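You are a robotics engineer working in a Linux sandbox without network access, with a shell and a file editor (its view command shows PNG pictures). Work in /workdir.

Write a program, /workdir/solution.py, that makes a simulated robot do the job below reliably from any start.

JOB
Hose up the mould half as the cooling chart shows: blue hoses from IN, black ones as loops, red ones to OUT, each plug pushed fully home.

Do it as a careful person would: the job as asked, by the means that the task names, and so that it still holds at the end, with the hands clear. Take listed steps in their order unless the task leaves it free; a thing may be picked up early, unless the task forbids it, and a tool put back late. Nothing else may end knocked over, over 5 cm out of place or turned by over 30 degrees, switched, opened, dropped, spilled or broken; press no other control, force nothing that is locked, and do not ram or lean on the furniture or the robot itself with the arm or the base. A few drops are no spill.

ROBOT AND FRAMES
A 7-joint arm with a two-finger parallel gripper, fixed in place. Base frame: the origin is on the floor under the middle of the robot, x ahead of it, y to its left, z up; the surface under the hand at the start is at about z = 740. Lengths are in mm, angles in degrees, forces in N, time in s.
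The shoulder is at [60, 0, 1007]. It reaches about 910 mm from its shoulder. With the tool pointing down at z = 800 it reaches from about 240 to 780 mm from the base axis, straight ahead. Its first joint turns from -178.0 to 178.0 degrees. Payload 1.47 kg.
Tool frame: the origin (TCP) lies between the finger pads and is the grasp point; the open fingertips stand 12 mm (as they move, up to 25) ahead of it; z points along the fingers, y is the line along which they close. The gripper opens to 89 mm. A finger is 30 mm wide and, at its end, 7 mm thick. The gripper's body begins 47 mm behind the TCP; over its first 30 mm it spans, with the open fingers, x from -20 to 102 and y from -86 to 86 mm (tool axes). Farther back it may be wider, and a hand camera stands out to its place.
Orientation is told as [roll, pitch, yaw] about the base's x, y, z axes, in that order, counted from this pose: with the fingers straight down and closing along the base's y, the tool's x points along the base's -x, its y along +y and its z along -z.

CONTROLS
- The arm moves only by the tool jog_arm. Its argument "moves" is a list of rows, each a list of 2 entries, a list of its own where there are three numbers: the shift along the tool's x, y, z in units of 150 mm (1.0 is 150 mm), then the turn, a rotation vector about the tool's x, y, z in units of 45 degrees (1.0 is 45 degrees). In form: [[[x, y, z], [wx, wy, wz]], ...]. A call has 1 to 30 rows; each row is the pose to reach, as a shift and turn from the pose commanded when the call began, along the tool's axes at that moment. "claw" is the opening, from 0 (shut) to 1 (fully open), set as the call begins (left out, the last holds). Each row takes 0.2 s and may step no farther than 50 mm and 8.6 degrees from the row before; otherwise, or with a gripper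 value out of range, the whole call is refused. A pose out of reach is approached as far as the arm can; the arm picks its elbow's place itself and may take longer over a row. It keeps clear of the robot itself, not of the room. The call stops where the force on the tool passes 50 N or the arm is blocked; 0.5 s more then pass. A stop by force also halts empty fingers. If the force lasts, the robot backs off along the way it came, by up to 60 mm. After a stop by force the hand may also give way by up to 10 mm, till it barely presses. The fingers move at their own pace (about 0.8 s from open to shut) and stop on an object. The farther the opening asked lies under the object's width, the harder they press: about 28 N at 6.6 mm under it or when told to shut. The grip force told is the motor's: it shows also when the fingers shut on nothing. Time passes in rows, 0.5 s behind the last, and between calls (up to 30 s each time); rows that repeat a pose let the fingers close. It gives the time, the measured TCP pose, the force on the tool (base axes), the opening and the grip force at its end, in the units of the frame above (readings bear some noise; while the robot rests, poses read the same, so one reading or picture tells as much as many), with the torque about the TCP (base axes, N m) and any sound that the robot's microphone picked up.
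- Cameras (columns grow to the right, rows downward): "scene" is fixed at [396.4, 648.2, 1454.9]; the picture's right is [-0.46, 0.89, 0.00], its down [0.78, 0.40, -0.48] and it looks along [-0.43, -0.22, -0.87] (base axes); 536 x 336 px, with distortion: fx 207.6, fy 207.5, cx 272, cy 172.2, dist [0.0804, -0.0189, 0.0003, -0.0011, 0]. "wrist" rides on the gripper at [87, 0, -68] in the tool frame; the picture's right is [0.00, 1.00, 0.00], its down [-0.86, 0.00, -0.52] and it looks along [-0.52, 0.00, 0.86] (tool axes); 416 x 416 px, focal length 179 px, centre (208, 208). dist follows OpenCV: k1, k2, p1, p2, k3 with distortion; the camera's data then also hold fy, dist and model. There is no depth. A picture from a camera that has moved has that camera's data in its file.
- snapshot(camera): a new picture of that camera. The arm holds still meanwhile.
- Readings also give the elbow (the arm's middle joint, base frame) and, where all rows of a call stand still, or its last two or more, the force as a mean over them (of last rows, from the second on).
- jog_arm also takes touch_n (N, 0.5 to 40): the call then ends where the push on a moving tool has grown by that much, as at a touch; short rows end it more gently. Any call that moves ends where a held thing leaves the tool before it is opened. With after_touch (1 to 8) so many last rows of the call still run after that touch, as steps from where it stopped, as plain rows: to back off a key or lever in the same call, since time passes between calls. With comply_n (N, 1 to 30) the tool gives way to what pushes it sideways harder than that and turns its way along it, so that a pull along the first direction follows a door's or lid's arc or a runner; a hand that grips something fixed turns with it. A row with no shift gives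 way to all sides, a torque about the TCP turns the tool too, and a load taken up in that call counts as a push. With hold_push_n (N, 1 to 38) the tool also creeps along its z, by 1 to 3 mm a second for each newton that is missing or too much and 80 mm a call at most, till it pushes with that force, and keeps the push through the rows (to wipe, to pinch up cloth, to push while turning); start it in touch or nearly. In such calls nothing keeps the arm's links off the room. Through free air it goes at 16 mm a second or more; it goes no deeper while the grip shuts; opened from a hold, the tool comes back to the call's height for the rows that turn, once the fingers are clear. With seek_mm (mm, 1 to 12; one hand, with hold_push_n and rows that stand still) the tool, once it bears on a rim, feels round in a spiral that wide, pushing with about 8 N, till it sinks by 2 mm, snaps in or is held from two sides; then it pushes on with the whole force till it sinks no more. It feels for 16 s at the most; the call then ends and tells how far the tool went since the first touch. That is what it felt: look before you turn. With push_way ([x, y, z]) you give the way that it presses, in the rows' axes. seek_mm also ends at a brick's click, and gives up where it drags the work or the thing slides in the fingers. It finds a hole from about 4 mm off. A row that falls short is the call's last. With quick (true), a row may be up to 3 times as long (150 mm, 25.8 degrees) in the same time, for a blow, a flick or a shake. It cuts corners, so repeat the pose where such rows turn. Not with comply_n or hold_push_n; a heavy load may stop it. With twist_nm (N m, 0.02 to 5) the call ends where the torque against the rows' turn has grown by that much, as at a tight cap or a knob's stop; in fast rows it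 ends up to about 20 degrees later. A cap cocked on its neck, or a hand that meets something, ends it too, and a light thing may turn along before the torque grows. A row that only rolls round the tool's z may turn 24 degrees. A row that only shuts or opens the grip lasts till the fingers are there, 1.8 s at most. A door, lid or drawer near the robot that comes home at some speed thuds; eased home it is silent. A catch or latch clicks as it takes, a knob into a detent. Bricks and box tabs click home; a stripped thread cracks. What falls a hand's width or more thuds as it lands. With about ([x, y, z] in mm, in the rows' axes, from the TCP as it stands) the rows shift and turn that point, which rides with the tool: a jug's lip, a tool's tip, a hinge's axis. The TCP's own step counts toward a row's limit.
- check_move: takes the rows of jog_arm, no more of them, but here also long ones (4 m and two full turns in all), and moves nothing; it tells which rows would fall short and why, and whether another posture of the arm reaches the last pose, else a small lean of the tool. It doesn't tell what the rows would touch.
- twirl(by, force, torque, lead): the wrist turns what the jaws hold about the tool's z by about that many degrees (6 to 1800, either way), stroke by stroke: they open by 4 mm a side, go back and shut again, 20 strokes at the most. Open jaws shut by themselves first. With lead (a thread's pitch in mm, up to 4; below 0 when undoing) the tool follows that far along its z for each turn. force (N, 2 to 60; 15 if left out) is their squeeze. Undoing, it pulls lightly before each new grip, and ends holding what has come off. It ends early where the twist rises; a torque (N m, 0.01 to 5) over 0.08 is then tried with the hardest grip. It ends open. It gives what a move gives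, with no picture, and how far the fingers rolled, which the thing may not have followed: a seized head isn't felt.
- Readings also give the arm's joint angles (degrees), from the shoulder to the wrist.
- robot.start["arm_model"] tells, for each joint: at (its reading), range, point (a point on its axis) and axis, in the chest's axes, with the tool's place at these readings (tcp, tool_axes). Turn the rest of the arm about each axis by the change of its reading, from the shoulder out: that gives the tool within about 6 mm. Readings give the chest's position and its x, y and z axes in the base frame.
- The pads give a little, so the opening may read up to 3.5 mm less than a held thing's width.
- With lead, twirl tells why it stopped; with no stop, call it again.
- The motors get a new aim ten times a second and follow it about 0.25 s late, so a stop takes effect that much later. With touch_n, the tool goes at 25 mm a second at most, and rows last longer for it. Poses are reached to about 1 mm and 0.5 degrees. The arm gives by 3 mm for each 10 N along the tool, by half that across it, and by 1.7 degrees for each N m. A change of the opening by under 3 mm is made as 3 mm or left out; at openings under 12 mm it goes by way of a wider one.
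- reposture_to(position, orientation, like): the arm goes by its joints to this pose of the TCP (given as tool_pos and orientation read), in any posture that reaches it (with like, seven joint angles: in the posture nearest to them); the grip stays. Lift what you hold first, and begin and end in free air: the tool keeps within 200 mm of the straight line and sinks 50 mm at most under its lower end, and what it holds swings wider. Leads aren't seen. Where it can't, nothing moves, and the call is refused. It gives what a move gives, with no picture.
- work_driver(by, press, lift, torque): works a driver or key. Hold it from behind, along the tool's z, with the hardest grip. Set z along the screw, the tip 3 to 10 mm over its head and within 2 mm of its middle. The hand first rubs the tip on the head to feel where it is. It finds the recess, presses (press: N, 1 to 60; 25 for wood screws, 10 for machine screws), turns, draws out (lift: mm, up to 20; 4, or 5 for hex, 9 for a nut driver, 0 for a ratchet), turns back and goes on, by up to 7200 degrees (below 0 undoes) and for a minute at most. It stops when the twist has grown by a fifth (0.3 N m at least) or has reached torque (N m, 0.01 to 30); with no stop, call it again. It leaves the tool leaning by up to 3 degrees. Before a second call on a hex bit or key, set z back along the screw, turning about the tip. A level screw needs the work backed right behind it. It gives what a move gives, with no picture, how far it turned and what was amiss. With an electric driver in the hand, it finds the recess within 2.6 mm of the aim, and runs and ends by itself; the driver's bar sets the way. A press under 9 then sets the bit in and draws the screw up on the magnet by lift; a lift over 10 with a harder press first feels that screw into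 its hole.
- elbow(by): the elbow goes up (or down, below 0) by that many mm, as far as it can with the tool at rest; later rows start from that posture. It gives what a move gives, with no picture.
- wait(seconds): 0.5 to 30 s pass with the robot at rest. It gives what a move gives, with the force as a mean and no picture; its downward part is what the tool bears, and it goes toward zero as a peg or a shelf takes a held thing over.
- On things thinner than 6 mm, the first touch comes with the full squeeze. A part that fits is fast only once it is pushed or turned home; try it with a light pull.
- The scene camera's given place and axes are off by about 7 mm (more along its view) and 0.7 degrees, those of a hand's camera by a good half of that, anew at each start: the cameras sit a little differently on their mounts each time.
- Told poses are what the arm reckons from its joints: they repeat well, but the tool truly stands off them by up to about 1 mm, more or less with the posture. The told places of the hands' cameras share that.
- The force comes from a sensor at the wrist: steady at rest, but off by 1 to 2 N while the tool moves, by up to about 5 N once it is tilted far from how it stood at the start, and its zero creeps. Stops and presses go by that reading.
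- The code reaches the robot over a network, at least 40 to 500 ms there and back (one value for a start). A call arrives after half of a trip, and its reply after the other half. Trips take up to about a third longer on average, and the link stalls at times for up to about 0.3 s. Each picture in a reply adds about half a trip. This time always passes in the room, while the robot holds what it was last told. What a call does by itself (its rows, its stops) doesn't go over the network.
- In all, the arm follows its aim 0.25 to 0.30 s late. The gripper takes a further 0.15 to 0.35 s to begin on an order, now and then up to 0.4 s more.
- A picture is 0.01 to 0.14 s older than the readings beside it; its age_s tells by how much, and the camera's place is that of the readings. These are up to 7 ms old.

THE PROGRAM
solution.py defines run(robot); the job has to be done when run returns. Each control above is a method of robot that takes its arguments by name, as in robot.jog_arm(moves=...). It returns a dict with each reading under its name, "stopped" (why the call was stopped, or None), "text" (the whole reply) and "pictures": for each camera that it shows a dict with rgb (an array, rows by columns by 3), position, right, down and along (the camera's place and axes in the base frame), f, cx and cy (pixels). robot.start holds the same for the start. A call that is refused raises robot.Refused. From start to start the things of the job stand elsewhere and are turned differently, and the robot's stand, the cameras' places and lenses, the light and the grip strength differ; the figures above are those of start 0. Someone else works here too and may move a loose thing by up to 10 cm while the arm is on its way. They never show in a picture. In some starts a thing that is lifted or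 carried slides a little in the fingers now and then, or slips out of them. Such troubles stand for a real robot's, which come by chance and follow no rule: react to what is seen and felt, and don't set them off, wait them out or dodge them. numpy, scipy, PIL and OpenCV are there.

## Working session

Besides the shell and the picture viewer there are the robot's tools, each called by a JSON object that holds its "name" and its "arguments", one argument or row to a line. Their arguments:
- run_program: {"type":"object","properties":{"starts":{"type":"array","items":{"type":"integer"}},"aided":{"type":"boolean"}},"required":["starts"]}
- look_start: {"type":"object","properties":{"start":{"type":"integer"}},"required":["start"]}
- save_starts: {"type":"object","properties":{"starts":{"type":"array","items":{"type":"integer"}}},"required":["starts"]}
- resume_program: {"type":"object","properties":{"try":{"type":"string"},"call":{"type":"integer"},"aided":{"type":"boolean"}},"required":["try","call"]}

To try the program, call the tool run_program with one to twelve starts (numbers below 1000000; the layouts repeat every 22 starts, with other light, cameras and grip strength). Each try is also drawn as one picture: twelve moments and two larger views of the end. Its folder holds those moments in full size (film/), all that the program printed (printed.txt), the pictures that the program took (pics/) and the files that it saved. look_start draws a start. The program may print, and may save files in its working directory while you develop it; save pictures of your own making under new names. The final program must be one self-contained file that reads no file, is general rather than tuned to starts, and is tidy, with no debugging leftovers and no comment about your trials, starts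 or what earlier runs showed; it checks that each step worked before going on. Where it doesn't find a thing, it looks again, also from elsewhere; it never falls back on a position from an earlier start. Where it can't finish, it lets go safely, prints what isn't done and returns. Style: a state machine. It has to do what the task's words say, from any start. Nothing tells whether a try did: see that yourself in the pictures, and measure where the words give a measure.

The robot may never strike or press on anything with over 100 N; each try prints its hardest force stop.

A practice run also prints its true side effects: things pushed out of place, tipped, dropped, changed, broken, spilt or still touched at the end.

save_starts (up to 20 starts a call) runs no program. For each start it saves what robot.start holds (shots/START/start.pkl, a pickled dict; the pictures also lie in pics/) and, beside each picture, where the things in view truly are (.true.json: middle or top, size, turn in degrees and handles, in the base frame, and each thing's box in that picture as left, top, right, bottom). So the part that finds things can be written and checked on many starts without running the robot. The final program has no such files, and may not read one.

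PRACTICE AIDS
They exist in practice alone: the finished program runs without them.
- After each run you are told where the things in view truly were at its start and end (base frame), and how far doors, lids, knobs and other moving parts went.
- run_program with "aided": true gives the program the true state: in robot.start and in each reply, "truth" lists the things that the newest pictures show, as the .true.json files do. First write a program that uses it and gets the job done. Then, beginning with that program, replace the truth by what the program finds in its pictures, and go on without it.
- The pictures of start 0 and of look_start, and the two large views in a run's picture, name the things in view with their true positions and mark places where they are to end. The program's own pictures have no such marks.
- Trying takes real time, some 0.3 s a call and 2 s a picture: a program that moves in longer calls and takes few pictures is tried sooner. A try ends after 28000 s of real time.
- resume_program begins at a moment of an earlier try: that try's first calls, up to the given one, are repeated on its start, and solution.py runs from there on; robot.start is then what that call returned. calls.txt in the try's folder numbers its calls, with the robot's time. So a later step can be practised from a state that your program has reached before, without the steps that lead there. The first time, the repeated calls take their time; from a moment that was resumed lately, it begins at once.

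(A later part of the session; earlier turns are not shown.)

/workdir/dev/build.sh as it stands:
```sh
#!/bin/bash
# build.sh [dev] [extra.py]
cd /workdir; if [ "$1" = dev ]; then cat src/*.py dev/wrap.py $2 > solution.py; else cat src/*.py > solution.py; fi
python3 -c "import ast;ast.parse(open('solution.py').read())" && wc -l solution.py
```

```bash
cd /workdir && cat src/70_plan.py
```

```text
# ---------------------------------------------------------------------------- planning

class Grip:
    """A way to take hold of a point of a hose or plug, with what speaks against it."""

    def __init__(self, scene, point, radius, yaw, pitch=0.0, roll=0.0, opening=30.0):
        rig, self.point, self.opening = scene.rig, point, opening
        yaw = yaw_within_travel(point, yaw)
        wrist = wrist_angle(point, yaw)
        pose = Pose(point, yaw, pitch, roll).within_travel()
        tool = pose.axes[:, 2]
        lowest = (point - GRIP_DEPTH * tool + hand_points(opening) @ pose.axes.T)[:, 2].min()
        self.pose = pose.shifted(-tool * (GRIP_DEPTH + max(rig.bench + 1.3 - lowest, 0.0) / -tool[2]))
        self.cost = np.inf
        if self.pose.reachable:
            clearance = rig.clearance(self.pose, opening)
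            if clearance > 3.0:
                self.cost = (10.0 * scene.crowding(self.pose, opening, radius)
                             + 0.5 * ramp(clearance, 12.0, 3.0) + 0.3 * ramp(abs(wrist), 150.0, 180.0)
                             + 0.4 * ramp(self.pose.stretch, 600.0, STRETCH[1]) + 0.03 * (30.0 - opening)
                             + 2.5 * ramp(scene.off_loops(point), 38.0, 5.0)
                             + sum(0.8 for spot in scene.missed if np.linalg.norm(spot - point) < 15.0))


def cheapest(options):
    return min(options, key=lambda option: option.cost, default=None)


def least_cost(options):
    return min((option.cost for option in options), default=np.inf)


def port_pose(rig, name, held, tilt=0.0):
    """The pose that has a held plug, given in tool axes, with its pin at the mouth of a
    port and tilted upward.  The hand rolls about the plug where it could not reach otherwise."""
    port, most = rig.port(name), 12.0 + held.pitch / 3.0
    yaw, poses = yaw_within_travel(port, rig.yaw + 180.0), []
    for roll in sorted(np.linspace(-most, most, 9), key=abs):
        turn = Rotation.from_euler("yx", [held.pitch + tilt, roll], degrees=True)
        x, y, z = turn.as_euler("xyz", degrees=True)
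        pose = Pose(port, yaw + z, -y, x)
        poses.append(pose.shifted(-pose.axes @ held.at(PLUG_HALF)))
    return min(poses, key=lambda pose: max(pose.stretch, PUSHING_STRETCH))


def lean_needed(rig, names):
    """How far the hand must lean back over the hose to push a plug into any of these ports."""
    for lean in (0.0, 6.0, 9.0, 12.0, 15.0, 20.0):
        held = Plug(None, GRIP_BEHIND * direction(0.0, lean) + GRIP_DEPTH * UP, 0.0, lean)
        if all(port_pose(rig, name, held).stretch <= PUSHING_STRETCH for name in names):
            break
    return lean


def firm_grip(scene, plug, lean, level=8.0, openings=(30.0, 24.0)):
    """The grip by which a plug can be pushed home: on its body, the camera over its pin.
    A plug that seems to slope by less than `level` is taken to lie flat."""
    slope = plug.pitch if abs(plug.pitch) > level else 0.0
    grip = cheapest(Grip(scene, plug.at(-GRIP_BEHIND), PLUG_RADIUS, plug.yaw + 180.0, -slope - lean, 0.0, opening)
                    for opening in openings)
    grip.cost += abs(slope) / 50.0 + (np.inf if abs(slope + lean) > 38.0 else 0.0)
    grip.plug = plug
    return grip


def resting_cost(scene, centre, yaw, lean=0.0):
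    """What speaks against taking a plug that comes to lie about here."""
    ahead, left, _ = scene.rig.local(centre)
    centre = scene.rig.above_bench(ahead, left, PLUG_RADIUS)
    grip = firm_grip(scene, Plug(None, centre, yaw), lean, openings=(30.0,))
    return (0.3 * grip.cost + 10.0 * scene.clutter(grip.point) + ramp(ahead, -110.0, -70.0)
            + ramp(grip.pose.stretch, 570.0, 620.0) + ramp(grip.pose.stretch, 210.0, STRETCH[0])
            + 2.0 * ramp(scene.off_loops(grip.point), 50.0, 5.0) + 0.3 * ramp(ahead, BENCH_FRONT + 50.0, BENCH_FRONT)
            + max(BENCH_FRONT - ahead, abs(left) - BENCH_SIDE, 0.0) / 4.0)


class Hose:
    """A hose as it lies, traced from one plug.  That one may be seated in a port, and the
    other one may be out of sight."""

    def __init__(self, scene, plug, ends, lean, port=None):
        self.colour, self.lean, self.port = plug.colour, lean, port
        far, path = scene.follow(plug, [end for end in ends if end.colour == plug.colour and end is not plug])
        self.plugs = [end for end in (None if port else plug, far) if end]
        tail = path[-1] + np.outer([8.0, 16.0, 24.0, 32.0], far.axis if far else unit(path[-1] - path[-3]))
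        self.path = np.concatenate([plug.at([12.0, 4.0, -4.0, -12.0]), path, tail])

    def prominence(self, scene, k):
        """How high and how unbroken the hose shows round one of its points."""
        near, heights = self.path[max(k - 5, 0):k + 6] * [1.0, 1.0, 0.0], np.arange(2.0, 18.0)
        shade = scene.shade(self.colour, near + (scene.rig.bench + heights)[:, None, None] * UP).mean(axis=1)
        weight = np.maximum(shade - 0.7 * shade.max(), 1e-6)
        near = self.path[max(k - 2, 0):k + 3]
        unbroken = scene.shade(self.colour, np.linspace(near[:-1], near[1:], 5)).min()
        return weight @ heights / weight.sum() / 3.0 + 2.0 * unbroken

    def under(self, scene, other):
        """The indices of this hose's points over which another hose may lie."""
        gaps = np.linalg.norm(self.path[:, None, :2] - other.path[:, :2], axis=2)
        mine, theirs = np.unravel_index(gaps.argmin(), gaps.shape)
        if other is self or self.prominence(scene, mine) > other.prominence(scene, theirs) + 0.5:
            return []
        return list(np.flatnonzero(gaps.min(axis=1) < 8.0))

    def firm_grips(self, scene):
        return [firm_grip(scene, plug, self.lean) for plug in self.plugs]

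    def effort(self, scene):
        """What speaks against taking this hose up, at once or after a drag."""
        cost = least_cost(self.firm_grips(scene))
        return cost if cost < FAIR_GRIP else min(cost, 0.5 + least_cost(drags(scene, self)), 8.0)

    def rough_grips(self, scene):
        """Grips that will do for dragging: a leaning one on a plug, or a pinch of the hose."""
        grips = []
        for plug, turn, pitch, roll in itertools.product(
                self.plugs, (0.0, 180.0), (0.0, -15.0, 15.0), (0.0, -9.0, 9.0, -16.0, 16.0, -22.0, 22.0)):
            grips.append(Grip(scene, plug.at(-7.0), PLUG_RADIUS, plug.yaw + turn, pitch, roll, 26.0))
            grips[-1].cost += (abs(pitch) + 2.0 * abs(roll)) / 40.0
        lying = [k for k in range(20 if self.port else 7, len(self.path) - 7, 2)
                 if self.path[k, 2] < scene.rig.bench + 24.0 and scene.shade(self.colour, self.path[k - 1:k + 2]).min() > 0.5]
        for k, turn, pitch in itertools.product(lying, (0.0, 180.0), (0.0, -12.0, 12.0)):
            yaw = compass(self.path[k + 2] - self.path[k - 2]) + turn
            grips.append(Grip(scene, self.path[k], HOSE_RADIUS, yaw, pitch, 0.0, 20.0))
            grips[-1].cost += abs(pitch) / 20.0 + min(len(self.path) - k, 99 if self.port else k) / 40.0
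        return [grip for grip in grips if np.isfinite(grip.cost)]

    def dragged(self, point, shift):
        """How the hose moves if this point of it is shifted.  The piece in the fingers goes
        with them and the rest trails it.  Gives a chain of points for each stage and each free end."""
        held = int(np.linalg.norm(self.path - point, axis=1).argmin())
        if self.port and np.linalg.norm(point + shift - self.path[4]) > 8.0 * (held - 4) - 20.0:
            return []
        tracks = []
        for part in [self.path[held:]] + ([] if self.port else [self.path[held::-1]]):
            chain, stages = part[::-4][::-1].copy(), []
            if len(chain) < 2:
                chain = np.array([part[-1] - 32.0 * unit(part[-1] - point), part[-1]])
            for _ in range(20):
                chain[:2] += shift / 20.0
                for k in range(2, len(chain)):
                    chain[k] = chain[k - 1] + 32.0 * unit(chain[k] - chain[k - 1])
                stages.append(chain.copy())
            tracks.append(np.array(stages))
        return tracks


def loose_hoses(scene, plugs, lean):
    """The hoses that end in these plugs."""
    hoses = []
    for plug in sorted(plugs, key=lambda plug: -plug.quality):
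        taken = [end for hose in hoses for end in hose.plugs]
        if plug not in taken:
            hoses.append(Hose(scene, plug, [end for end in plugs if end not in taken], lean))
    return hoses


class Drag:
    """Moving a hose by a rough grip, so that one of its plugs can then be taken firmly.
    It should not sweep other hoses along, least of all toward the edge of the bench, and the
    fingers should not brush a loop, which can catch in them."""

    def __init__(self, scene, hose, grip, shift, later):
        rig, self.grip, self.shift, self.cost = scene.rig, grip, shift, np.inf
        way = [grip.pose.shifted(share * shift + DRAG_HEIGHT * UP) for share in np.linspace(0.15, 1.0, 7)]
        if rig.local(grip.point + shift)[0] < BENCH_FRONT or not all(
                pose.reachable and rig.clearance(pose, grip.opening) > 3.0
                for pose in way[:-1:2] + [grip.pose.shifted(shift)]):
            return
        ends, sweeping = [], 0.0
        for track in hose.dragged(grip.point, shift):
            last = unit(track[-1, -1] - track[-1, -2])
            centre = track[-1, -1] - 12.0 * last
            ends.append(resting_cost(later, centre, compass(last), hose.lean))
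            swept = scene.shade("any", track * [1.0, 1.0, 0.0] + (rig.bench + 5.0) * UP).max(axis=0) > 0.7
            outermost = rig.local(track[-1])[:, 0]
            sweeping += (swept * (0.2 + 2.0 * ramp(outermost, BENCH_FRONT + 110.0, BENCH_FRONT + 30.0))).max()
            sweeping += max(BENCH_FRONT - 10.0 - outermost.min(), 0.0) / 4.0
        brushing = max((ramp(abs(link.distance(rig, pose.position)), 38.0, 22.0)
                        for link in scene.loops for pose in way), default=0.0)
        self.cost = grip.cost + min(ends, default=np.inf) + sweeping + 4.0 * brushing + np.linalg.norm(shift) / 200.0


def drags(scene, hose, link=None):
    """The ways to drag a hose; with a link, out from under the place of that link's hose."""
    grips = []
    for grip in sorted(hose.rough_grips(scene), key=lambda grip: grip.cost):
        if len(grips) < 4 and all(np.linalg.norm(grip.point - other.point) > 30.0 for other in grips):
            grips.append(grip)
    scene = scene.without(hose.path)
    later = scene.with_loop(link) if link else scene
    options = [Drag(scene, hose, grip, length * direction(scene.rig.yaw + angle), later) for grip in grips
               for length in (50.0, 90.0, 135.0, 185.0) for angle in range(0, 360, 24)]
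    return [drag for drag in options if np.isfinite(drag.cost)]


def arch(length, share):
    """How high to hold one plug of a hose so that the other one stays where it lies, with
    the hand straight over it (share 0) or as far from it as the hose allows (share 1)."""
    return 110.0 + (length - 100.0) * np.sqrt(1.0 - share ** 2) * (1.0 - 0.35 * np.sin(np.pi * share))


class Lift:
    """Taking up a hose by a firm grip.  Hoses roll when they are pushed from the side, so it
    is peeled off the bench along its own line.  If it lies under others it is first drawn
    out lengthwise, unless that would push one of them toward the edge of the bench."""

    def __init__(self, scene, hose, grip, others):
        rig, self.grip, self.cost = scene.rig, grip, grip.cost
        order = np.arange(len(hose.path))[::1 if grip.plug is hose.plugs[0] else -1]
        path = hose.path[order]
        pinned = [k for k, point in enumerate(path) if scene.off_loops(point) < 8.0]
        for other in others:
            crossed = order[hose.under(scene, other)]
            if len(crossed):
                across = np.cross(other.path[-1] - other.path[0], UP)
                outward = (across @ (path[0] - path[-1])) * (across @ rig.inward) < 0.0
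                if outward and rig.local(other.path)[:, 0].min() < BENCH_FRONT + 45.0:
                    self.cost += 0.8
                else:
                    self.cost += 0.3
                    pinned.append(crossed.min())
        self.pull, self.far_end, free = [], path[-2], np.inf
        if pinned:
            first = min(pinned)
            needed, bearing = 8.0 * (len(path) - first) + 15.0, compass(path[0] - path[max(first, 6)])
            ways = {turn: list(self.free_way(scene, bearing + turn, 8.0 * first, needed))
                    for turn in np.arange(-48.0, 49.0, 8.0)}
            self.pull = ways[max(ways, key=lambda turn: len(ways[turn]) - abs(turn) / 20.0)]
            self.cost += max(needed - 30.0 * len(self.pull), 0.0) / 100.0
            if self.pull:
                start, span = self.pull[-1].position, np.linalg.norm(path[-2] - path[2])
                self.far_end = start + span * unit((path[first] - start) * [1.0, 1.0, 0.0])
            free = 8.0 * first + 30.0 * len(self.pull) - 60.0
        self.peel = self.peeling(rig, (self.pull or [grip.pose])[-1], HOSE_LENGTH[hose.colour], free)

    def free_way(self, scene, bearing, crossing, length):
        """Poses along a bearing, as far as the hand is free to go.  They rise as they get
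        away from the crossing."""
        rig = scene.rig
        for out in np.arange(30.0, length + 30.0, 30.0):
            pose = self.grip.pose.shifted(out * direction(bearing))
            pose = pose.at_height(rig.bench + 55.0 + 70.0 * ramp(crossing + out, 100.0, 300.0))
            ahead, left, _ = rig.local(pose.position)
            if (not pose.reachable or ahead < BENCH_FRONT or abs(left) > BENCH_SIDE
                    or abs(wrist_angle(pose.position, pose.yaw)) > 172.0
                    or rig.clearance(pose, 2.0 * PLUG_RADIUS) < 8.0 or scene.off_loops(pose.position) < 32.0):
                return
            yield pose

    def peeling(self, rig, start, length, free):
        """Poses that rise toward the far plug, as far as the hose is free and the arm reaches."""
        start = Pose(start.position, start.yaw).at_height(rig.bench + 140.0)
        way = (self.far_end - start.position) * [1.0, 1.0, 0.0]
        tops = [start.shifted(out * unit(way)).at_height(rig.bench + length + 45.0)
                for out in np.linspace(np.clip(free, 0.0, np.linalg.norm(way) - 60.0), 0.0, 12)]
        top = min(tops, key=lambda pose: max(pose.stretch, STRETCH[1] - 20.0))
        poses = [top.toward(start, share).at_height(rig.bench + arch(length, share)) for share in (0.75, 0.5, 0.25)]
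        return [start] + [pose.within_reach().within_travel() for pose in poses + [top]]


class Lay:
    """Laying a hanging hose down toward its first port, so that its free plug comes to rest
    where it can be taken, on the side of its second port."""

    def __init__(self, scene, colour, first, second, angle, others):
        rig, length = scene.rig, HOSE_LENGTH[colour]
        self.port, side = first, np.sign(PORTS[second] - PORTS[first])
        heading = rig.yaw + 180.0 - side * angle

        def pose(out, height):
            position = rig.above_bench(-55.0, PORTS[first], height) + out * direction(heading)
            return Pose(position, yaw_within_travel(position, heading))

        self.hanging, self.touching = pose(length - 60.0, length + 75.0), pose(length - 60.0, length + 10.0)
        self.way = [pose((length - 60.0) * (1.0 - share), arch(length, share)).within_reach()
                    for share in np.linspace(0.0, 1.0, 9)[1:]]
        # The free plug is drawn in a little when the other one is turned square to the face.
        self.landing = pose(length, PLUG_RADIUS).position - 11.0 * rig.inward - 34.0 * side * rig.left
        nearest = min([np.linalg.norm(plug.centre - self.landing) for hose in others for plug in hose.plugs
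                       if hose.colour == colour], default=99.0)
        self.cost = (resting_cost(scene, self.landing, heading - 12.0 * side) + ramp(nearest, 70.0, 30.0)
                     + abs(angle - 60.0) / 80.0 + max(self.hanging.stretch - 615.0, 0.0) / 10.0)
        self.hanging, self.touching = self.hanging.within_reach(), self.touching.within_reach()


def lays(scene, link, others):
    return [Lay(scene, link.colour, *ports, angle, others)
            for ports in (link.ports, link.ports[::-1]) for angle in np.arange(45.0, 85.0, 3.0)]
```

```bash
cd /workdir && cat src/80_job.py; cat dev/wrap.py
```

```text
# ---------------------------------------------------------------------------- the job

# Places to look from: ahead, left and height over the bench, then yaw, pitch and roll.
FAR_VIEWS = [(-135.0, left, 240.0, 180.0, 0.0, 0.0) for left in (-380.0, -130.0, 130.0, 380.0)]
NEAR_VIEWS = [(-250.0, left, 200.0, 180.0, -25.0, 0.0) for left in (270.0, 0.0, -270.0)]
PORT_VIEWS = ([(-110.0, -200.0, 140.0, 55.0, 0.0, -25.0), (-120.0, -50.0, 140.0, 40.0, 5.0, -20.0),
               (-110.0, 130.0, 140.0, 70.0, 0.0, -30.0)],
              [(-110.0, 200.0, 140.0, 305.0, 0.0, 25.0), (-120.0, 50.0, 140.0, 320.0, 5.0, 20.0),
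               (-110.0, -130.0, 140.0, 290.0, 0.0, 30.0)])
CHART_VIEWS = [(-20.0, 20.0, 300.0, 180.0, -60.0, 0.0), (-60.0, -30.0, 280.0, 180.0, -66.0, 0.0),
               (0.0, 60.0, 330.0, 180.0, -54.0, 0.0)]
PARKING = (-240.0, 0.0, 340.0, 180.0, -10.0, 0.0)
SETBACKS_PER_STEP, MOST_SURVEYS = 7, 60

# Where to feel for a port's mouth (left, up), and how to push.
FEELING = ((0.0, 0.0), (0.0, 4.0), (0.0, -4.0), (4.0, 0.0), (-4.0, 0.0), (0.0, 8.0), (0.0, -8.0))
MOUTH_DEPTH = 2.6
FIRM_PUSH, HARDEST_PUSH = 32.0, 41.0


class Job:
    """The state machine.  Each state is a method that returns the next state."""

    def __init__(self, robot):
        self.arm = Arm(robot)
        self.failures = (Trouble, ValueError, robot.Refused)
        self.lens = np.zeros(7)
        self.rig = self.scene = None
        self.links, self.put_off = [], []
        self.snapped, self.seated = set(), set()    # ports: a plug was heard to go in; is seen in
        self.plugs, self.unmoved = [], []           # loose plugs: now; before the last hose was laid
        self.missed = []                            # points at which a grip has failed
        self.hoses = []
        self.link = self.hose = self.grip = None
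        self.drag_plan = self.lift_plan = self.lay_plan = None
        self.port = self.held = None                # where the held plug is bound; it, in tool axes
        self.far_end = self.unloaded = None         # the held hose's other end; force before a push
        self.setbacks = 0                           # since the last step that worked
        self.surveys = 0

    def run(self):
        state = self.find_rig
        while state:
            try:
                state = state()
            except self.failures as trouble:
                print(f"{state.__name__}: {trouble}")
                self.setbacks += 1
                state = self.recover

    # ------------------------------------------------------------------ helpers

    def viewpoint(self, ahead, left, height, yaw, pitch, roll):
        """A pose to look from, a little elsewhere after each setback."""
        aside = 22.0 * min(self.setbacks, 1) * direction(137.0 * self.setbacks)
        pose = Pose(self.rig.above_bench(ahead, left, height) + aside, self.rig.yaw + yaw, pitch, roll)
        return pose.within_reach().within_travel(160.0)

    def look_from(self, place):
        self.arm.reposture(self.viewpoint(*place))
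        return self.arm.photograph(self.lens)

    def over(self, pose):
        return pose.at_height(self.rig.bench + TRAVEL_HEIGHT).within_reach()

    def rise(self):
        """Draw the empty hand up and away, and open it.  A hose that has caught on a finger
        is given slack and room to come off."""
        arm, rig = self.arm, self.rig
        for limit in (8.0, 10.0, 14.0, 20.0, 30.0):
            drawn = arm.aim.shifted(-60.0 * arm.aim.axes[:, 2])
            if (arm.aim.position[2] > rig.bench + TRAVEL_HEIGHT - 10.0
                    or not arm.move(drawn, self.over(drawn), touch_n=limit)):
                return arm.grip(FULL_OPENING)
            slack = arm.aim.shifted(18.0 * unit(arm.force * [1.0, 1.0, 0.0]) - 12.0 * UP)
            if rig.clearance(slack, FULL_OPENING) > 3.0 and slack.position[2] > rig.bench + 60.0:
                arm.move(slack, step=10.0, touch_n=8.0)
                arm.grip(FULL_OPENING)
        raise Trouble("the hand is caught")

    def held_plug(self):
        pose = self.arm.pose
        axis = pose.axes @ self.held.axis
        return Plug(self.held.colour, pose.position + pose.axes @ self.held.centre,
                    compass(axis), np.degrees(np.arcsin(axis[2])))

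    def check_hold(self):
        slide = collar_slide(self.arm.photograph(self.lens), self.held_plug())
        if not self.arm.holding or slide is None:
            raise Trouble("the plug is not between the fingers")
        if abs(slide) > 3.5:
            raise Trouble("the plug has slid in the fingers")

    # ------------------------------------------------------------------ getting to know the work

    def find_rig(self):
        views = []
        for bearing in (40.0, -10.0, 85.0, -60.0, 130.0, -110.0):
            bearing += 17.0 * (self.setbacks % 3)
            self.arm.reposture(Pose(SHOULDER + 470.0 * direction(bearing) + 70.0 * UP, bearing + 180.0, -20.0))
            views.append(self.arm.photograph(self.lens))
            self.rig = rough_rig(views)
            if self.rig:
                return self.measure_rig
        raise Trouble("the mould was not found")

    def measure_rig(self):
        views = [self.look_from(place) for place in [FAR_VIEWS[0], FAR_VIEWS[-1]] + NEAR_VIEWS]
        self.rig, overlap = match_manifolds(views, self.rig)
        if overlap < 0.5:
            raise Trouble("the manifolds are not where they seemed to be")
        views = views[2:]
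        for places in PORT_VIEWS:
            poses = [self.viewpoint(*place) for place in places]
            self.arm.reposture(self.over(poses[0]))
            for pose in poses:
                self.arm.travel(pose)
                views.append(self.arm.photograph(self.lens))
            self.arm.travel(self.over(poses[-1]))
        self.rig, self.lens = measure_rig(views, self.rig, self.lens)
        return self.read_chart

    def read_chart(self):
        for place in CHART_VIEWS:
            self.links = read_links(self.look_from(place), self.rig) or []
            if self.links:
                print("The chart shows:", "; ".join(map(str, self.links)))
                self.setbacks = 0
                return self.survey
        raise Trouble("the chart could not be read")

    def survey(self):
        """Look over the whole bench: where the loose plugs lie, and whether the seated ones
        are still in."""
        self.scene = None
        sights = [Sight(self.look_from(place), self.rig) for place in FAR_VIEWS + NEAR_VIEWS]
        self.scene = Scene(sights, self.rig)
        self.plugs = self.scene.loose_plugs()
        self.seated = {name for name in self.snapped if self.scene.plugged(name)}
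        for name in self.snapped - self.seated:
            print(f"survey: no plug is seen in port {name}")
        self.scene.loops = [link for link in self.links if link not in self.open_links()]
        self.scene.missed = self.missed
        self.surveys += 1
        return self.choose

    # ------------------------------------------------------------------ choosing the next step

    def open_links(self):
        return [link for link in self.links if not self.seated.issuperset(link.ports)]

    def choose(self):
        """Pick the link to work on.  One that will not succeed is put off till after the others."""
        if self.setbacks >= SETBACKS_PER_STEP:
            self.put_off.append(self.link)
            self.setbacks, self.missed = 0, []
        links = [link for link in self.open_links() if self.put_off.count(link) < 2]
        if not links or self.surveys > MOST_SURVEYS:
            return self.finish
        self.link = min(links, key=lambda link: (self.put_off.count(link), self.seated.isdisjoint(link.ports)))
        ports = [name for name in self.link.ports if name not in self.seated]
        lean = lean_needed(self.rig, ports)
        moved = [plug for plug in self.plugs if self.setbacks or not any(map(plug.same_as, self.unmoved))]
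        half_done = [Hose(self.scene, self.rig.seated(link.colour, name), moved, lean, name)
                     for link in self.open_links() for name in self.seated.intersection(link.ports)]
        for self.hose in half_done:
            if self.hose.port in self.link.ports:
                self.port = ports[0]
                return self.choose_grip
        loose = [plug for plug in self.plugs if not any(plug in hose.plugs for hose in half_done)]
        self.hoses = loose_hoses(self.scene, loose, lean)
        return self.choose_hose

    def choose_hose(self):
        """Pick a hose for the link, minding how hard its loop will make it to get at the others.
        One that it would trap is first dragged out of its way."""
        scene, later = self.scene, self.scene.with_loop(self.link)
        fitting = [hose for hose in self.hoses if hose.colour == self.link.colour]
        if not fitting:
            raise Trouble(f"no {self.link.colour} hose was found")

        def burden(hose):
            cleared = later.without(hose.path)
            return (1.2 * hose.effort(scene) + 0.5 * any(hose.under(scene, other) for other in self.hoses)
                    + sum(other.effort(cleared) for other in fitting if other is not hose))

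        self.hose = min(fitting, key=burden)
        later = later.without(self.hose.path)
        for hose in self.hoses:
            covered = min(self.link.distance(self.rig, point) for point in hose.path) < 30.0
            if covered and hose is not self.hose and self.setbacks < SETBACKS_PER_STEP / 2:
                effort = hose.effort(later)
                self.drag_plan = cheapest(drags(scene, hose, self.link)) if effort > 4.0 else None
                if self.drag_plan and self.drag_plan.cost < effort - 1.0:
                    self.hose = hose
                    return self.drag
        return self.choose_grip

    def choose_grip(self):
        """Plan to take a plug of the hose, or else to drag the hose to where that can be done."""
        scene, hose = self.scene, self.hose
        grips = hose.firm_grips(scene)
        cost, fair = least_cost(grips), FAIR_GRIP + 0.3 * self.setbacks
        if cost > fair:
            self.drag_plan = cheapest(drags(scene, hose))
            if self.drag_plan and self.drag_plan.grip.cost < cost and self.drag_plan.cost < cost + 2.0:
                return self.drag
            if not np.isfinite(cost):
                raise Trouble(f"the {hose.colour} hose lies where the hand cannot get at it")
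        self.grip, self.scene = cheapest(grips), scene.without(hose.path)
        if not hose.port:
            others = [other for other in self.hoses if other is not hose]
            self.lift_plan = cheapest(Lift(scene, hose, grip, others) for grip in grips if grip.cost <= max(cost, fair))
            self.lay_plan = cheapest(lays(self.scene, self.link, others))
            self.grip, self.port, self.unmoved = self.lift_plan.grip, self.lay_plan.port, self.plugs
        return self.take

    # ------------------------------------------------------------------ handling hoses

    def close_on(self, grip):
        """Feel the way down to a grip and shut the fingers."""
        arm, tool = self.arm, grip.pose.axes[:, 2]
        self.missed.append(grip.point)
        arm.travel(grip.pose.shifted(-60.0 * tool).within_reach(), opening=grip.opening, rest=2)
        arm.travel(grip.pose.shifted(-35.0 * tool))
        if arm.move(grip.pose, step=10.0, touch_n=6.0, rest=1):
            if arm.miss(grip.pose)[0] > 3.5:
                raise Trouble("the fingers came down on something")
            arm.move(arm.pose.shifted(-0.7 * tool))
        arm.grip(0.0)
        if not arm.holding:
            raise Trouble("the fingers shut on nothing")

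    def drag(self):
        arm, plan = self.arm, self.drag_plan
        self.setbacks, self.far_end = self.setbacks + 1, None
        arm.reposture(self.over(plan.grip.pose))
        self.close_on(plan.grip)
        start, lift = arm.aim, DRAG_HEIGHT * UP
        arm.travel(start.shifted(0.15 * plan.shift + lift), start.shifted(plan.shift + lift), touch_n=12.0)
        arm.move(start.shifted(plan.shift + 2.0 * UP), step=10.0, touch_n=5.0)
        arm.grip(plan.grip.opening)
        self.rise()
        return self.survey

    def take(self):
        """Look at the chosen plug from close by, and grip it."""
        arm, rig, plug = self.arm, self.rig, self.grip.plug
        upright = Pose(self.grip.point, self.grip.pose.yaw)
        poses = [upright.shifted(upright.axes @ [-90.0, side, 0.0]).at_height(rig.bench + 150.0).within_reach()
                 for side in (-65.0, 65.0)]
        lows = [upright.at_height(rig.bench + height).within_reach() for height in (100.0, 125.0, 150.0, 175.0)]
        poses.append(next((pose for pose in lows if rig.clearance(pose, FULL_OPENING) > 8.0), lows[-1]))
        arm.reposture(self.over(poses[0]))
        sights = []
        for pose in poses:
            arm.travel(pose)
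            sights.append(Sight(arm.photograph(self.lens), rig))
        middle = rig.local(plug.centre)[:2]
        scene = Scene(sights, rig, middle - 60.0, middle + 60.0)
        seen = fit_plug(sights, plug)
        if seen.quality < 0.6 or np.linalg.norm(seen.centre - plug.centre) > 10.0:
            raise Trouble("the plug is no longer where it was")
        if seen.centre[2] < rig.bench + PLUG_RADIUS + 2.0:
            seen.centre[2] = rig.bench + PLUG_RADIUS
        grip = firm_grip(scene, seen, self.hose.lean, level=0.0 if self.hose.port else 8.0)
        if not np.isfinite(grip.cost):
            self.missed.append(self.grip.point)
            raise Trouble("the hand cannot get at the plug")
        self.close_on(grip)
        if not 2.0 * PLUG_RADIUS - 2.6 < arm.width < 2.0 * PLUG_RADIUS + 1.2:
            arm.grip(grip.opening)
            raise Trouble("the fingers did not shut on the plug alone")
        centre = (seen.centre - arm.pose.position) @ arm.pose.axes * [1.0, 0.0, 1.0]
        self.held = Plug(plug.colour, centre, 0.0, self.hose.lean)
        self.far_end = max(self.hose.path[[0, -1]], key=lambda end: np.linalg.norm(end - plug.centre))
        slack = 6.0 if self.hose.port else 0.0
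        arm.travel(arm.aim.shifted(arm.aim.axes @ [-slack, 0.0, -24.0]), touch_n=12.0)
        self.check_hold()
        self.missed.pop()
        return self.loop if self.hose.port else self.lift

    def lift(self):
        """Draw the hose from under any others, and peel it off the bench till it hangs free."""
        arm, plan = self.arm, self.lift_plan
        if plan.pull:
            arm.travel(*plan.pull, touch_n=12.0)
        self.far_end = plan.far_end
        arm.travel(*plan.peel, touch_n=12.0)
        if not arm.holding:
            raise Trouble("the plug was lost")
        return self.lay

    def lay(self):
        """Lay the hanging hose out toward its first port, and bring the held plug before it."""
        arm, plan = self.arm, self.lay_plan
        arm.travel(plan.hanging, swing=True, step=16.0, turn=5.0, rest=5)
        self.far_end = plan.landing
        arm.travel(plan.touching, step=20.0, rest=1)
        arm.travel(*plan.way, step=25.0)
        arm.travel(self.before_port(42.0, up=35.0))
        self.check_hold()
        return self.plug_in

    def loop(self):
        """Bend a hose that is plugged in at one end, and bring the held plug before its port."""
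        arm, rig, goal = self.arm, self.rig, self.before_port(42.0, up=35.0)
        anchor = rig.port(self.hose.port) - 90.0 * rig.inward
        lifted = arm.aim.shifted(0.15 * (anchor - arm.aim.position)).at_height(rig.bench + 115.0)
        arm.travel(lifted, goal.shifted(-25.0 * rig.inward + 20.0 * UP), goal, touch_n=12.0)
        self.check_hold()
        return self.plug_in

    # ------------------------------------------------------------------ plugging in

    def before_port(self, gap, left=0.0, up=0.0, tilt=0.0):
        """The pose that has the held plug's pin this far before its port.  It points a
        little upward, as the hand gives way under a push."""
        return port_pose(self.rig, self.port, self.held, tilt + 1.0).shifted(self.rig.axes @ [-gap, left, up])

    def push(self, left, up, tilt, limit):
        """Push the plug at its port step by step, giving way to the side, till it snaps in.
        Gives up on the flat face, where it does not advance, or at the limit of force, and
        then tells where the pin got to."""
        arm, rig = self.arm, self.rig
        arm.move(self.before_port(9.0, left, up, tilt), step=12.0, touch_n=8.0)
        arm.move(self.before_port(6.0, left, up, tilt), step=5.0, rest=2)
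        self.unloaded = arm.force
        offset, force, touched = np.array([-6.0, left, up]), np.zeros(3), None
        while offset[0] < 36.0:
            step = 3.0 if -force[0] < 24.0 else 2.0
            offset += [step, 0.25 * force[1], 0.25 * force[2] + 0.27 * step * (touched is not None)]
            stopped = arm.move(self.before_port(-offset[0], *offset[1:], tilt), rest=1)
            force = (arm.force - self.unloaded) @ rig.axes
            pin = (self.held_plug().at(PLUG_HALF) - rig.port(self.port)) @ rig.axes
            if "snap" in arm.heard:
                return None
            if touched is None and -force[0] > 2.5:
                touched = pin[0]
            on_face = -force[0] > 17.0 and pin[0] < min(touched + 1.0, MOUTH_DEPTH + 1.0)
            if stopped or on_face or -force[0] > limit:
                break
        arm.move(self.before_port(6.0, left, up, tilt), step=5.0, rest=1)
        return pin

    def pushes(self, reached):
        """The pushes to try, given how deep, where and at what tilt the earlier ones ended.
        A plug that misses the mouth in height has likely turned in the fingers.  One that
        sticks in the mouth is tilted either way before it gets the hardest push."""
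        for left, up in FEELING:
            yield left, up, 1.2 * up, FIRM_PUSH
            if reached[-1][0] > MOUTH_DEPTH:
                break
        first = depth, left, up, tilt = max(reached)
        for turn in np.copysign(5.5, up) * np.array([1.0, -1.0]):
            yield left, up, tilt + turn, FIRM_PUSH
        deepest = max(reached)
        yield *(deepest if deepest[0] > depth + 0.5 else first)[1:], HARDEST_PUSH

    def plug_in(self):
        arm, reached = self.arm, []
        for left, up, tilt, limit in self.pushes(reached):
            pin = self.push(left, up, tilt, limit)
            if pin is None:
                self.snapped.add(self.port)
                return self.let_go
            if not arm.holding:
                raise Trouble("the plug was lost")
            reached.append((pin[0], (left + pin[1]) / 2, (up + pin[2]) / 2, tilt))
        raise Trouble(f"the plug did not go into port {self.port}")

    def let_go(self):
        """Take the load off the hand, so that it does not spring when it opens, and leave."""
        arm = self.arm
        self.setbacks, self.missed = 0, []
        for _ in range(3):
            force = (arm.force - self.unloaded) @ self.rig.axes
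            arm.move(arm.aim.shifted(self.rig.axes @ (force * [0.3, 0.2, 0.2] + [0.6, 0.0, 0.0])), rest=1)
        arm.grip(27.0)
        self.rise()
        return self.survey

    # ------------------------------------------------------------------ setbacks and the end

    def set_down(self):
        """Put what is held on a free spot of the bench nearby, with its hose drawn out
        rather than pushed along."""
        arm, rig = self.arm, self.rig
        ahead, left, height = rig.local(arm.aim.position) + [0.0, 0.0, PORT_HEIGHT]
        low = PLUG_RADIUS + GRIP_DEPTH + 2.0
        if self.far_end is not None and (height > 70.0 or ahead > -60.0 and height > 55.0):
            length = HOSE_LENGTH[self.hose.colour]
            goals = []
            for a, b in itertools.product(np.arange(-210.0, -90.0, 25.0), np.arange(-250.0, 251.0, 25.0)):
                spot = rig.above_bench(a, left + b, low)
                span, way = np.linalg.norm(spot - self.far_end), compass(spot - self.far_end)
                yaw = arm.aim.yaw + np.clip(wrap(way + 180.0 - arm.aim.yaw), -60.0, 60.0)
                strain = span - length + 10.0 if self.hose.port else 0.3 * (length - span)
                goal = Pose(spot, yaw, -self.held.pitch)
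                if goal.reachable and abs(wrist_angle(spot, yaw)) < 170.0:
                    goals.append((resting_cost(self.scene, spot, yaw + 180.0, self.held.pitch) + max(strain, 0.0) / 20.0
                                  + np.linalg.norm((spot - arm.aim.position)[:2]) / 250.0, goal))
            goal = min(goals, key=lambda goal: goal[0])[1]
            away = arm.aim.shifted(-max(ahead + 70.0, 0.0) * rig.inward)
            arm.move(away, goal.shifted(70.0 * UP), step=25.0, touch_n=12.0)
        if rig.local(arm.aim.position)[2] + PORT_HEIGHT > low + 1.0:
            arm.move(arm.aim.at_height(rig.bench + low), step=10.0, touch_n=6.0)

    def recover(self):
        """Let go safely, get the hand clear and look again."""
        if self.setbacks > (2 * SETBACKS_PER_STEP if self.links else 4):
            return self.finish
        if self.arm.holding:
            self.set_down()
        if self.arm.opening < 20.0:
            self.arm.grip(26.0)
        if self.rig:
            self.rise()
        return self.survey if self.links else self.find_rig

    def finish(self):
        """Leave the hand open and well clear, and tell how the job stands."""
        with contextlib.suppress(*self.failures):
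            if self.arm.opening < 20.0:
                self.arm.grip(26.0)
            if self.rig:
                self.rise()
                self.arm.reposture(self.viewpoint(*PARKING))
        if not self.links:
            print("Not done: the mould and its chart could not be made out, so no hose is plugged in.")
        for link in self.open_links():
            print(f"Not done: the {link}.")
        if self.links and not self.open_links():
            print("All hoses are plugged in.")


def run(robot):
    Job(robot).run()


# ======== dev wrapper
import pickle as _pk, time as _tm
_LIMIT=[2300,7];_NT=[0];_REC=[];_J=[None]
def _rec(d):
    _REC.append(0)
    with open('rec.pkl','ab') as f: _pk.dump(d,f)
def _photograph(self,lens):
    r=self.robot.snapshot(camera='wrist');J=_J[0]
    _rec(dict(tag=J.state,pic=dict(r['pictures']['wrist']),truth=r.get('truth'),pose=(self.reading['tool_pos'],self.reading['orientation']),q=self.reading['joint angles'],width=self.width,clock=self.reading['clock'],step=J.nstep,held=J.held and (J.held.centre,J.held.pitch)))
    J.truth=r.get('truth')
    return View(r['pictures']['wrist'],lens,self.pose,self.width)
Arm.photograph=_photograph
def _log(*a):
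    with open('log.txt','a') as f: f.write(' '.join(map(str,a))+'\n')
_LOG=[]
_print=print
def print(*a): _log('!!',*a)
def _L(p): return _J[0].rig.local(p).round().astype(int).tolist()
def _R(v,n=1): return np.round(v,n).tolist()
def _state(name):
    f=getattr(Job,name)
    def g(self):
        self.state=name;self.nstep+=1;t=self.arm.reading['clock']
        if name=='drag':
            d=self.drag_plan;_log('  drag',_L(d.grip.point),_R(d.shift@self.rig.axes,0),'o',d.grip.opening,'pr',d.grip.pose.pitch,d.grip.pose.roll,'cost',_R([d.grip.cost,d.cost]))
        if name=='take':
            p=self.grip.plug;_log('  take',p.colour,_L(p.centre),round(wrap(p.yaw-self.rig.yaw)),round(p.pitch),'cost',_R(self.grip.cost),'->',self.port,*(('landing',_L(self.lay_plan.landing),_R(self.lay_plan.cost)) if not self.hose.port else ()),'lean',self.hose.lean,*(('pull',_L(self.lift_plan.pull[-1].position)) if not self.hose.port and self.lift_plan.pull else ()),*(('top',_L(self.lift_plan.peel[-1].position),_R(self.lift_plan.cost)) if not self.hose.port else ()))
        if name=='survey' and (t>_LIMIT[0] or _NT[0]>_LIMIT[1]): raise SystemExit('dev abort')
        if name=='recover': _NT[0]+=1
        try: return f(self)
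        finally:
            if name=='measure_rig': _pk.dump((self.rig.origin,self.rig.yaw,self.lens),open('cal.pkl','wb'))
            if name=='survey': _log('  plugs',len(self.plugs))
            if not name.startswith('choose'): _log(self.nstep,name,'t',round(t),'-',round(self.arm.reading['clock']),'pics',len(_REC),'calls',_N[0],'q',[round(x) for x in self.arm.reading['joint angles']],'w',self.arm.width)
    g.__name__=name;setattr(Job,name,g)
for _n in 'find_rig measure_rig read_chart survey choose choose_hose choose_grip drag take lift lay loop plug_in let_go recover finish'.split(): _state(_n)
_cs=collar_slide
def collar_slide(view,plug):
    s=_cs(view,plug);J=_J[0];P=view.pose;T=[t for t in J.truth or [] if 'plug' in t['name']]
    t=T and min(T,key=lambda t:np.linalg.norm(t['centre']-plug.centre))
    _log('  slide',s,'held',_R(J.held.centre[::2]),*(('true',_R((t['centre']-P.position)@P.axes),'tilt',t['tilt'],'pitch',_R(P.pitch)) if T else ()));return s
_FULL=False;_mv=Arm.move;_TR=[]
def _move(self,*a,**k):
    s=_mv(self,*a,**k);J=_J[0]
    if s: _log('  stop:',s,_L(self.pose.position),_R(self.force@J.rig.axes))
    if J.state=='plug_in' and J.unloaded is not None:
        _TR.append(f"{J.rig.local(J.held_plug().at(PLUG_HALF))[0]:.1f}:{-((self.force-J.unloaded)@J.rig.inward):.0f}{self.heard}")
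        if _FULL: _TR[-1]+=f"{_R(((self.force-J.unloaded)@J.rig.axes)[1:],0)}T{_R(np.array(self.reading['ft_torque'])@J.rig.axes,2)}p{self.pose.pitch:.1f}y{self.pose.yaw-J.rig.yaw-180:.1f}\n    "
    elif self.heard: _log('  heard',self.heard)
    return s
Arm.move=_move
_push=Job.push
def _p(self,*a,**k):
    _TR.clear();r=_push(self,*a,**k);a=tuple(round(float(x),1) for x in a);_log('  push',self.port,*(('(0, 0)',True,*_TR[-2:]) if r is None and a[:3]==(0,0,0) else (a,r is not None and _R(r),*_TR[-7:])));return r
Job.push=_p
_N=[0]
class _Robot:
    def __init__(s,r): s._r=r
    def __getattr__(s,n):
        v=getattr(s._r,n)
        if n in('start','Refused'): return v
        def f(*a,**k): _N[0]+=1;return v(*a,**k)
        return f
def run(robot):
    J=_J[0]=Job(_Robot(robot));J.nstep=0;J.truth=None
    try:
        if '_hook' in globals(): _hook(J)
        J.run()
    except SystemExit as e: _log(e)
    except Exception:
        import traceback;_log(traceback.format_exc())
    finally:
        import resource;_log('mem',resource.getrusage(0).ru_maxrss//1024)
```

```bash
cd /workdir && dev/build.sh dev && cp solution.py dev/sol_025.py && cat dev/sum.py && df -h /workdir | tail -1 && free -m
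```

```text
1786 solution.py
import sys,re,glob
# compact summary: one token per step, details for anything odd
for d in sys.argv[1:]:
  for f in sorted(glob.glob(f'/workdir/runs/{d}*/log.txt')):
    out=[];T=0
    for l in open(f):
        l=l.rstrip().replace(', ',',')
        m=re.match(r'(\d+) (\w+) t (\d+) - (\d+)',l)
        if m:
            T=m[4]
            if m[2]=='survey': out.append(f'\n s{m[1]}({N})')
            continue
        if l.startswith('  plugs'): N=l.split()[1];continue
        m=re.match(r'  take (\w+) (\S+) (\S+) (\S+) cost (\S+) -> (.*?) (landing|lean)',l)
        if m: out.append(f'{m[1][:3]}{m[2]}y{m[3]}c{m[5]}>{m[6]}'+(' pull' if 'pull' in l else ''));continue
        m=re.match(r'  slide (\S+) held (\S+)( true (\S+))?',l)
        if m:
            if m[1]=='None' or abs(float(m[1]))>2.1: out.append(f'slide {m[1]} {m[2]} {m[4]}')
            continue
        m=re.match(r'  push .* \(0,0\) True (\S+) (\S+)',l)
        if m: out.append('ok'+m[1].split(':')[1]);continue
        if 'chart shows' in l:
            if l.count('IN A to 1')+l.count('IN B to 3')+l.count('2 to 5')+l.count('4 to 7')+l.count('6 to OUT A')+l.count('8 to OUT B')==6: continue
        l=re.sub(r"stopped in row \d+: the force on the tool changed.*got","touch",l)
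        out.append(l.strip()[:260])
    s=' '.join(out)
    if '-v' not in sys.argv:
        L=s.split('\n');s='\n'.join(x for x in L if not re.fullmatch(r' s\d+\(\d+\) \S+( [AB])?( pull)? ok\d+ ?',x) and x.strip())
        s+='\n snap '+' '.join(re.findall(r'ok(\d+)',' '.join(L)))
    print('==',f.split('/')[-2],'T',T);print(s)
/dev/vda        252G  5.4G   76G   7% /
               total        used        free      shared  buff/cache   available
Mem:            3984         342        3224          13         647        3642
Swap:              0           0           0
```

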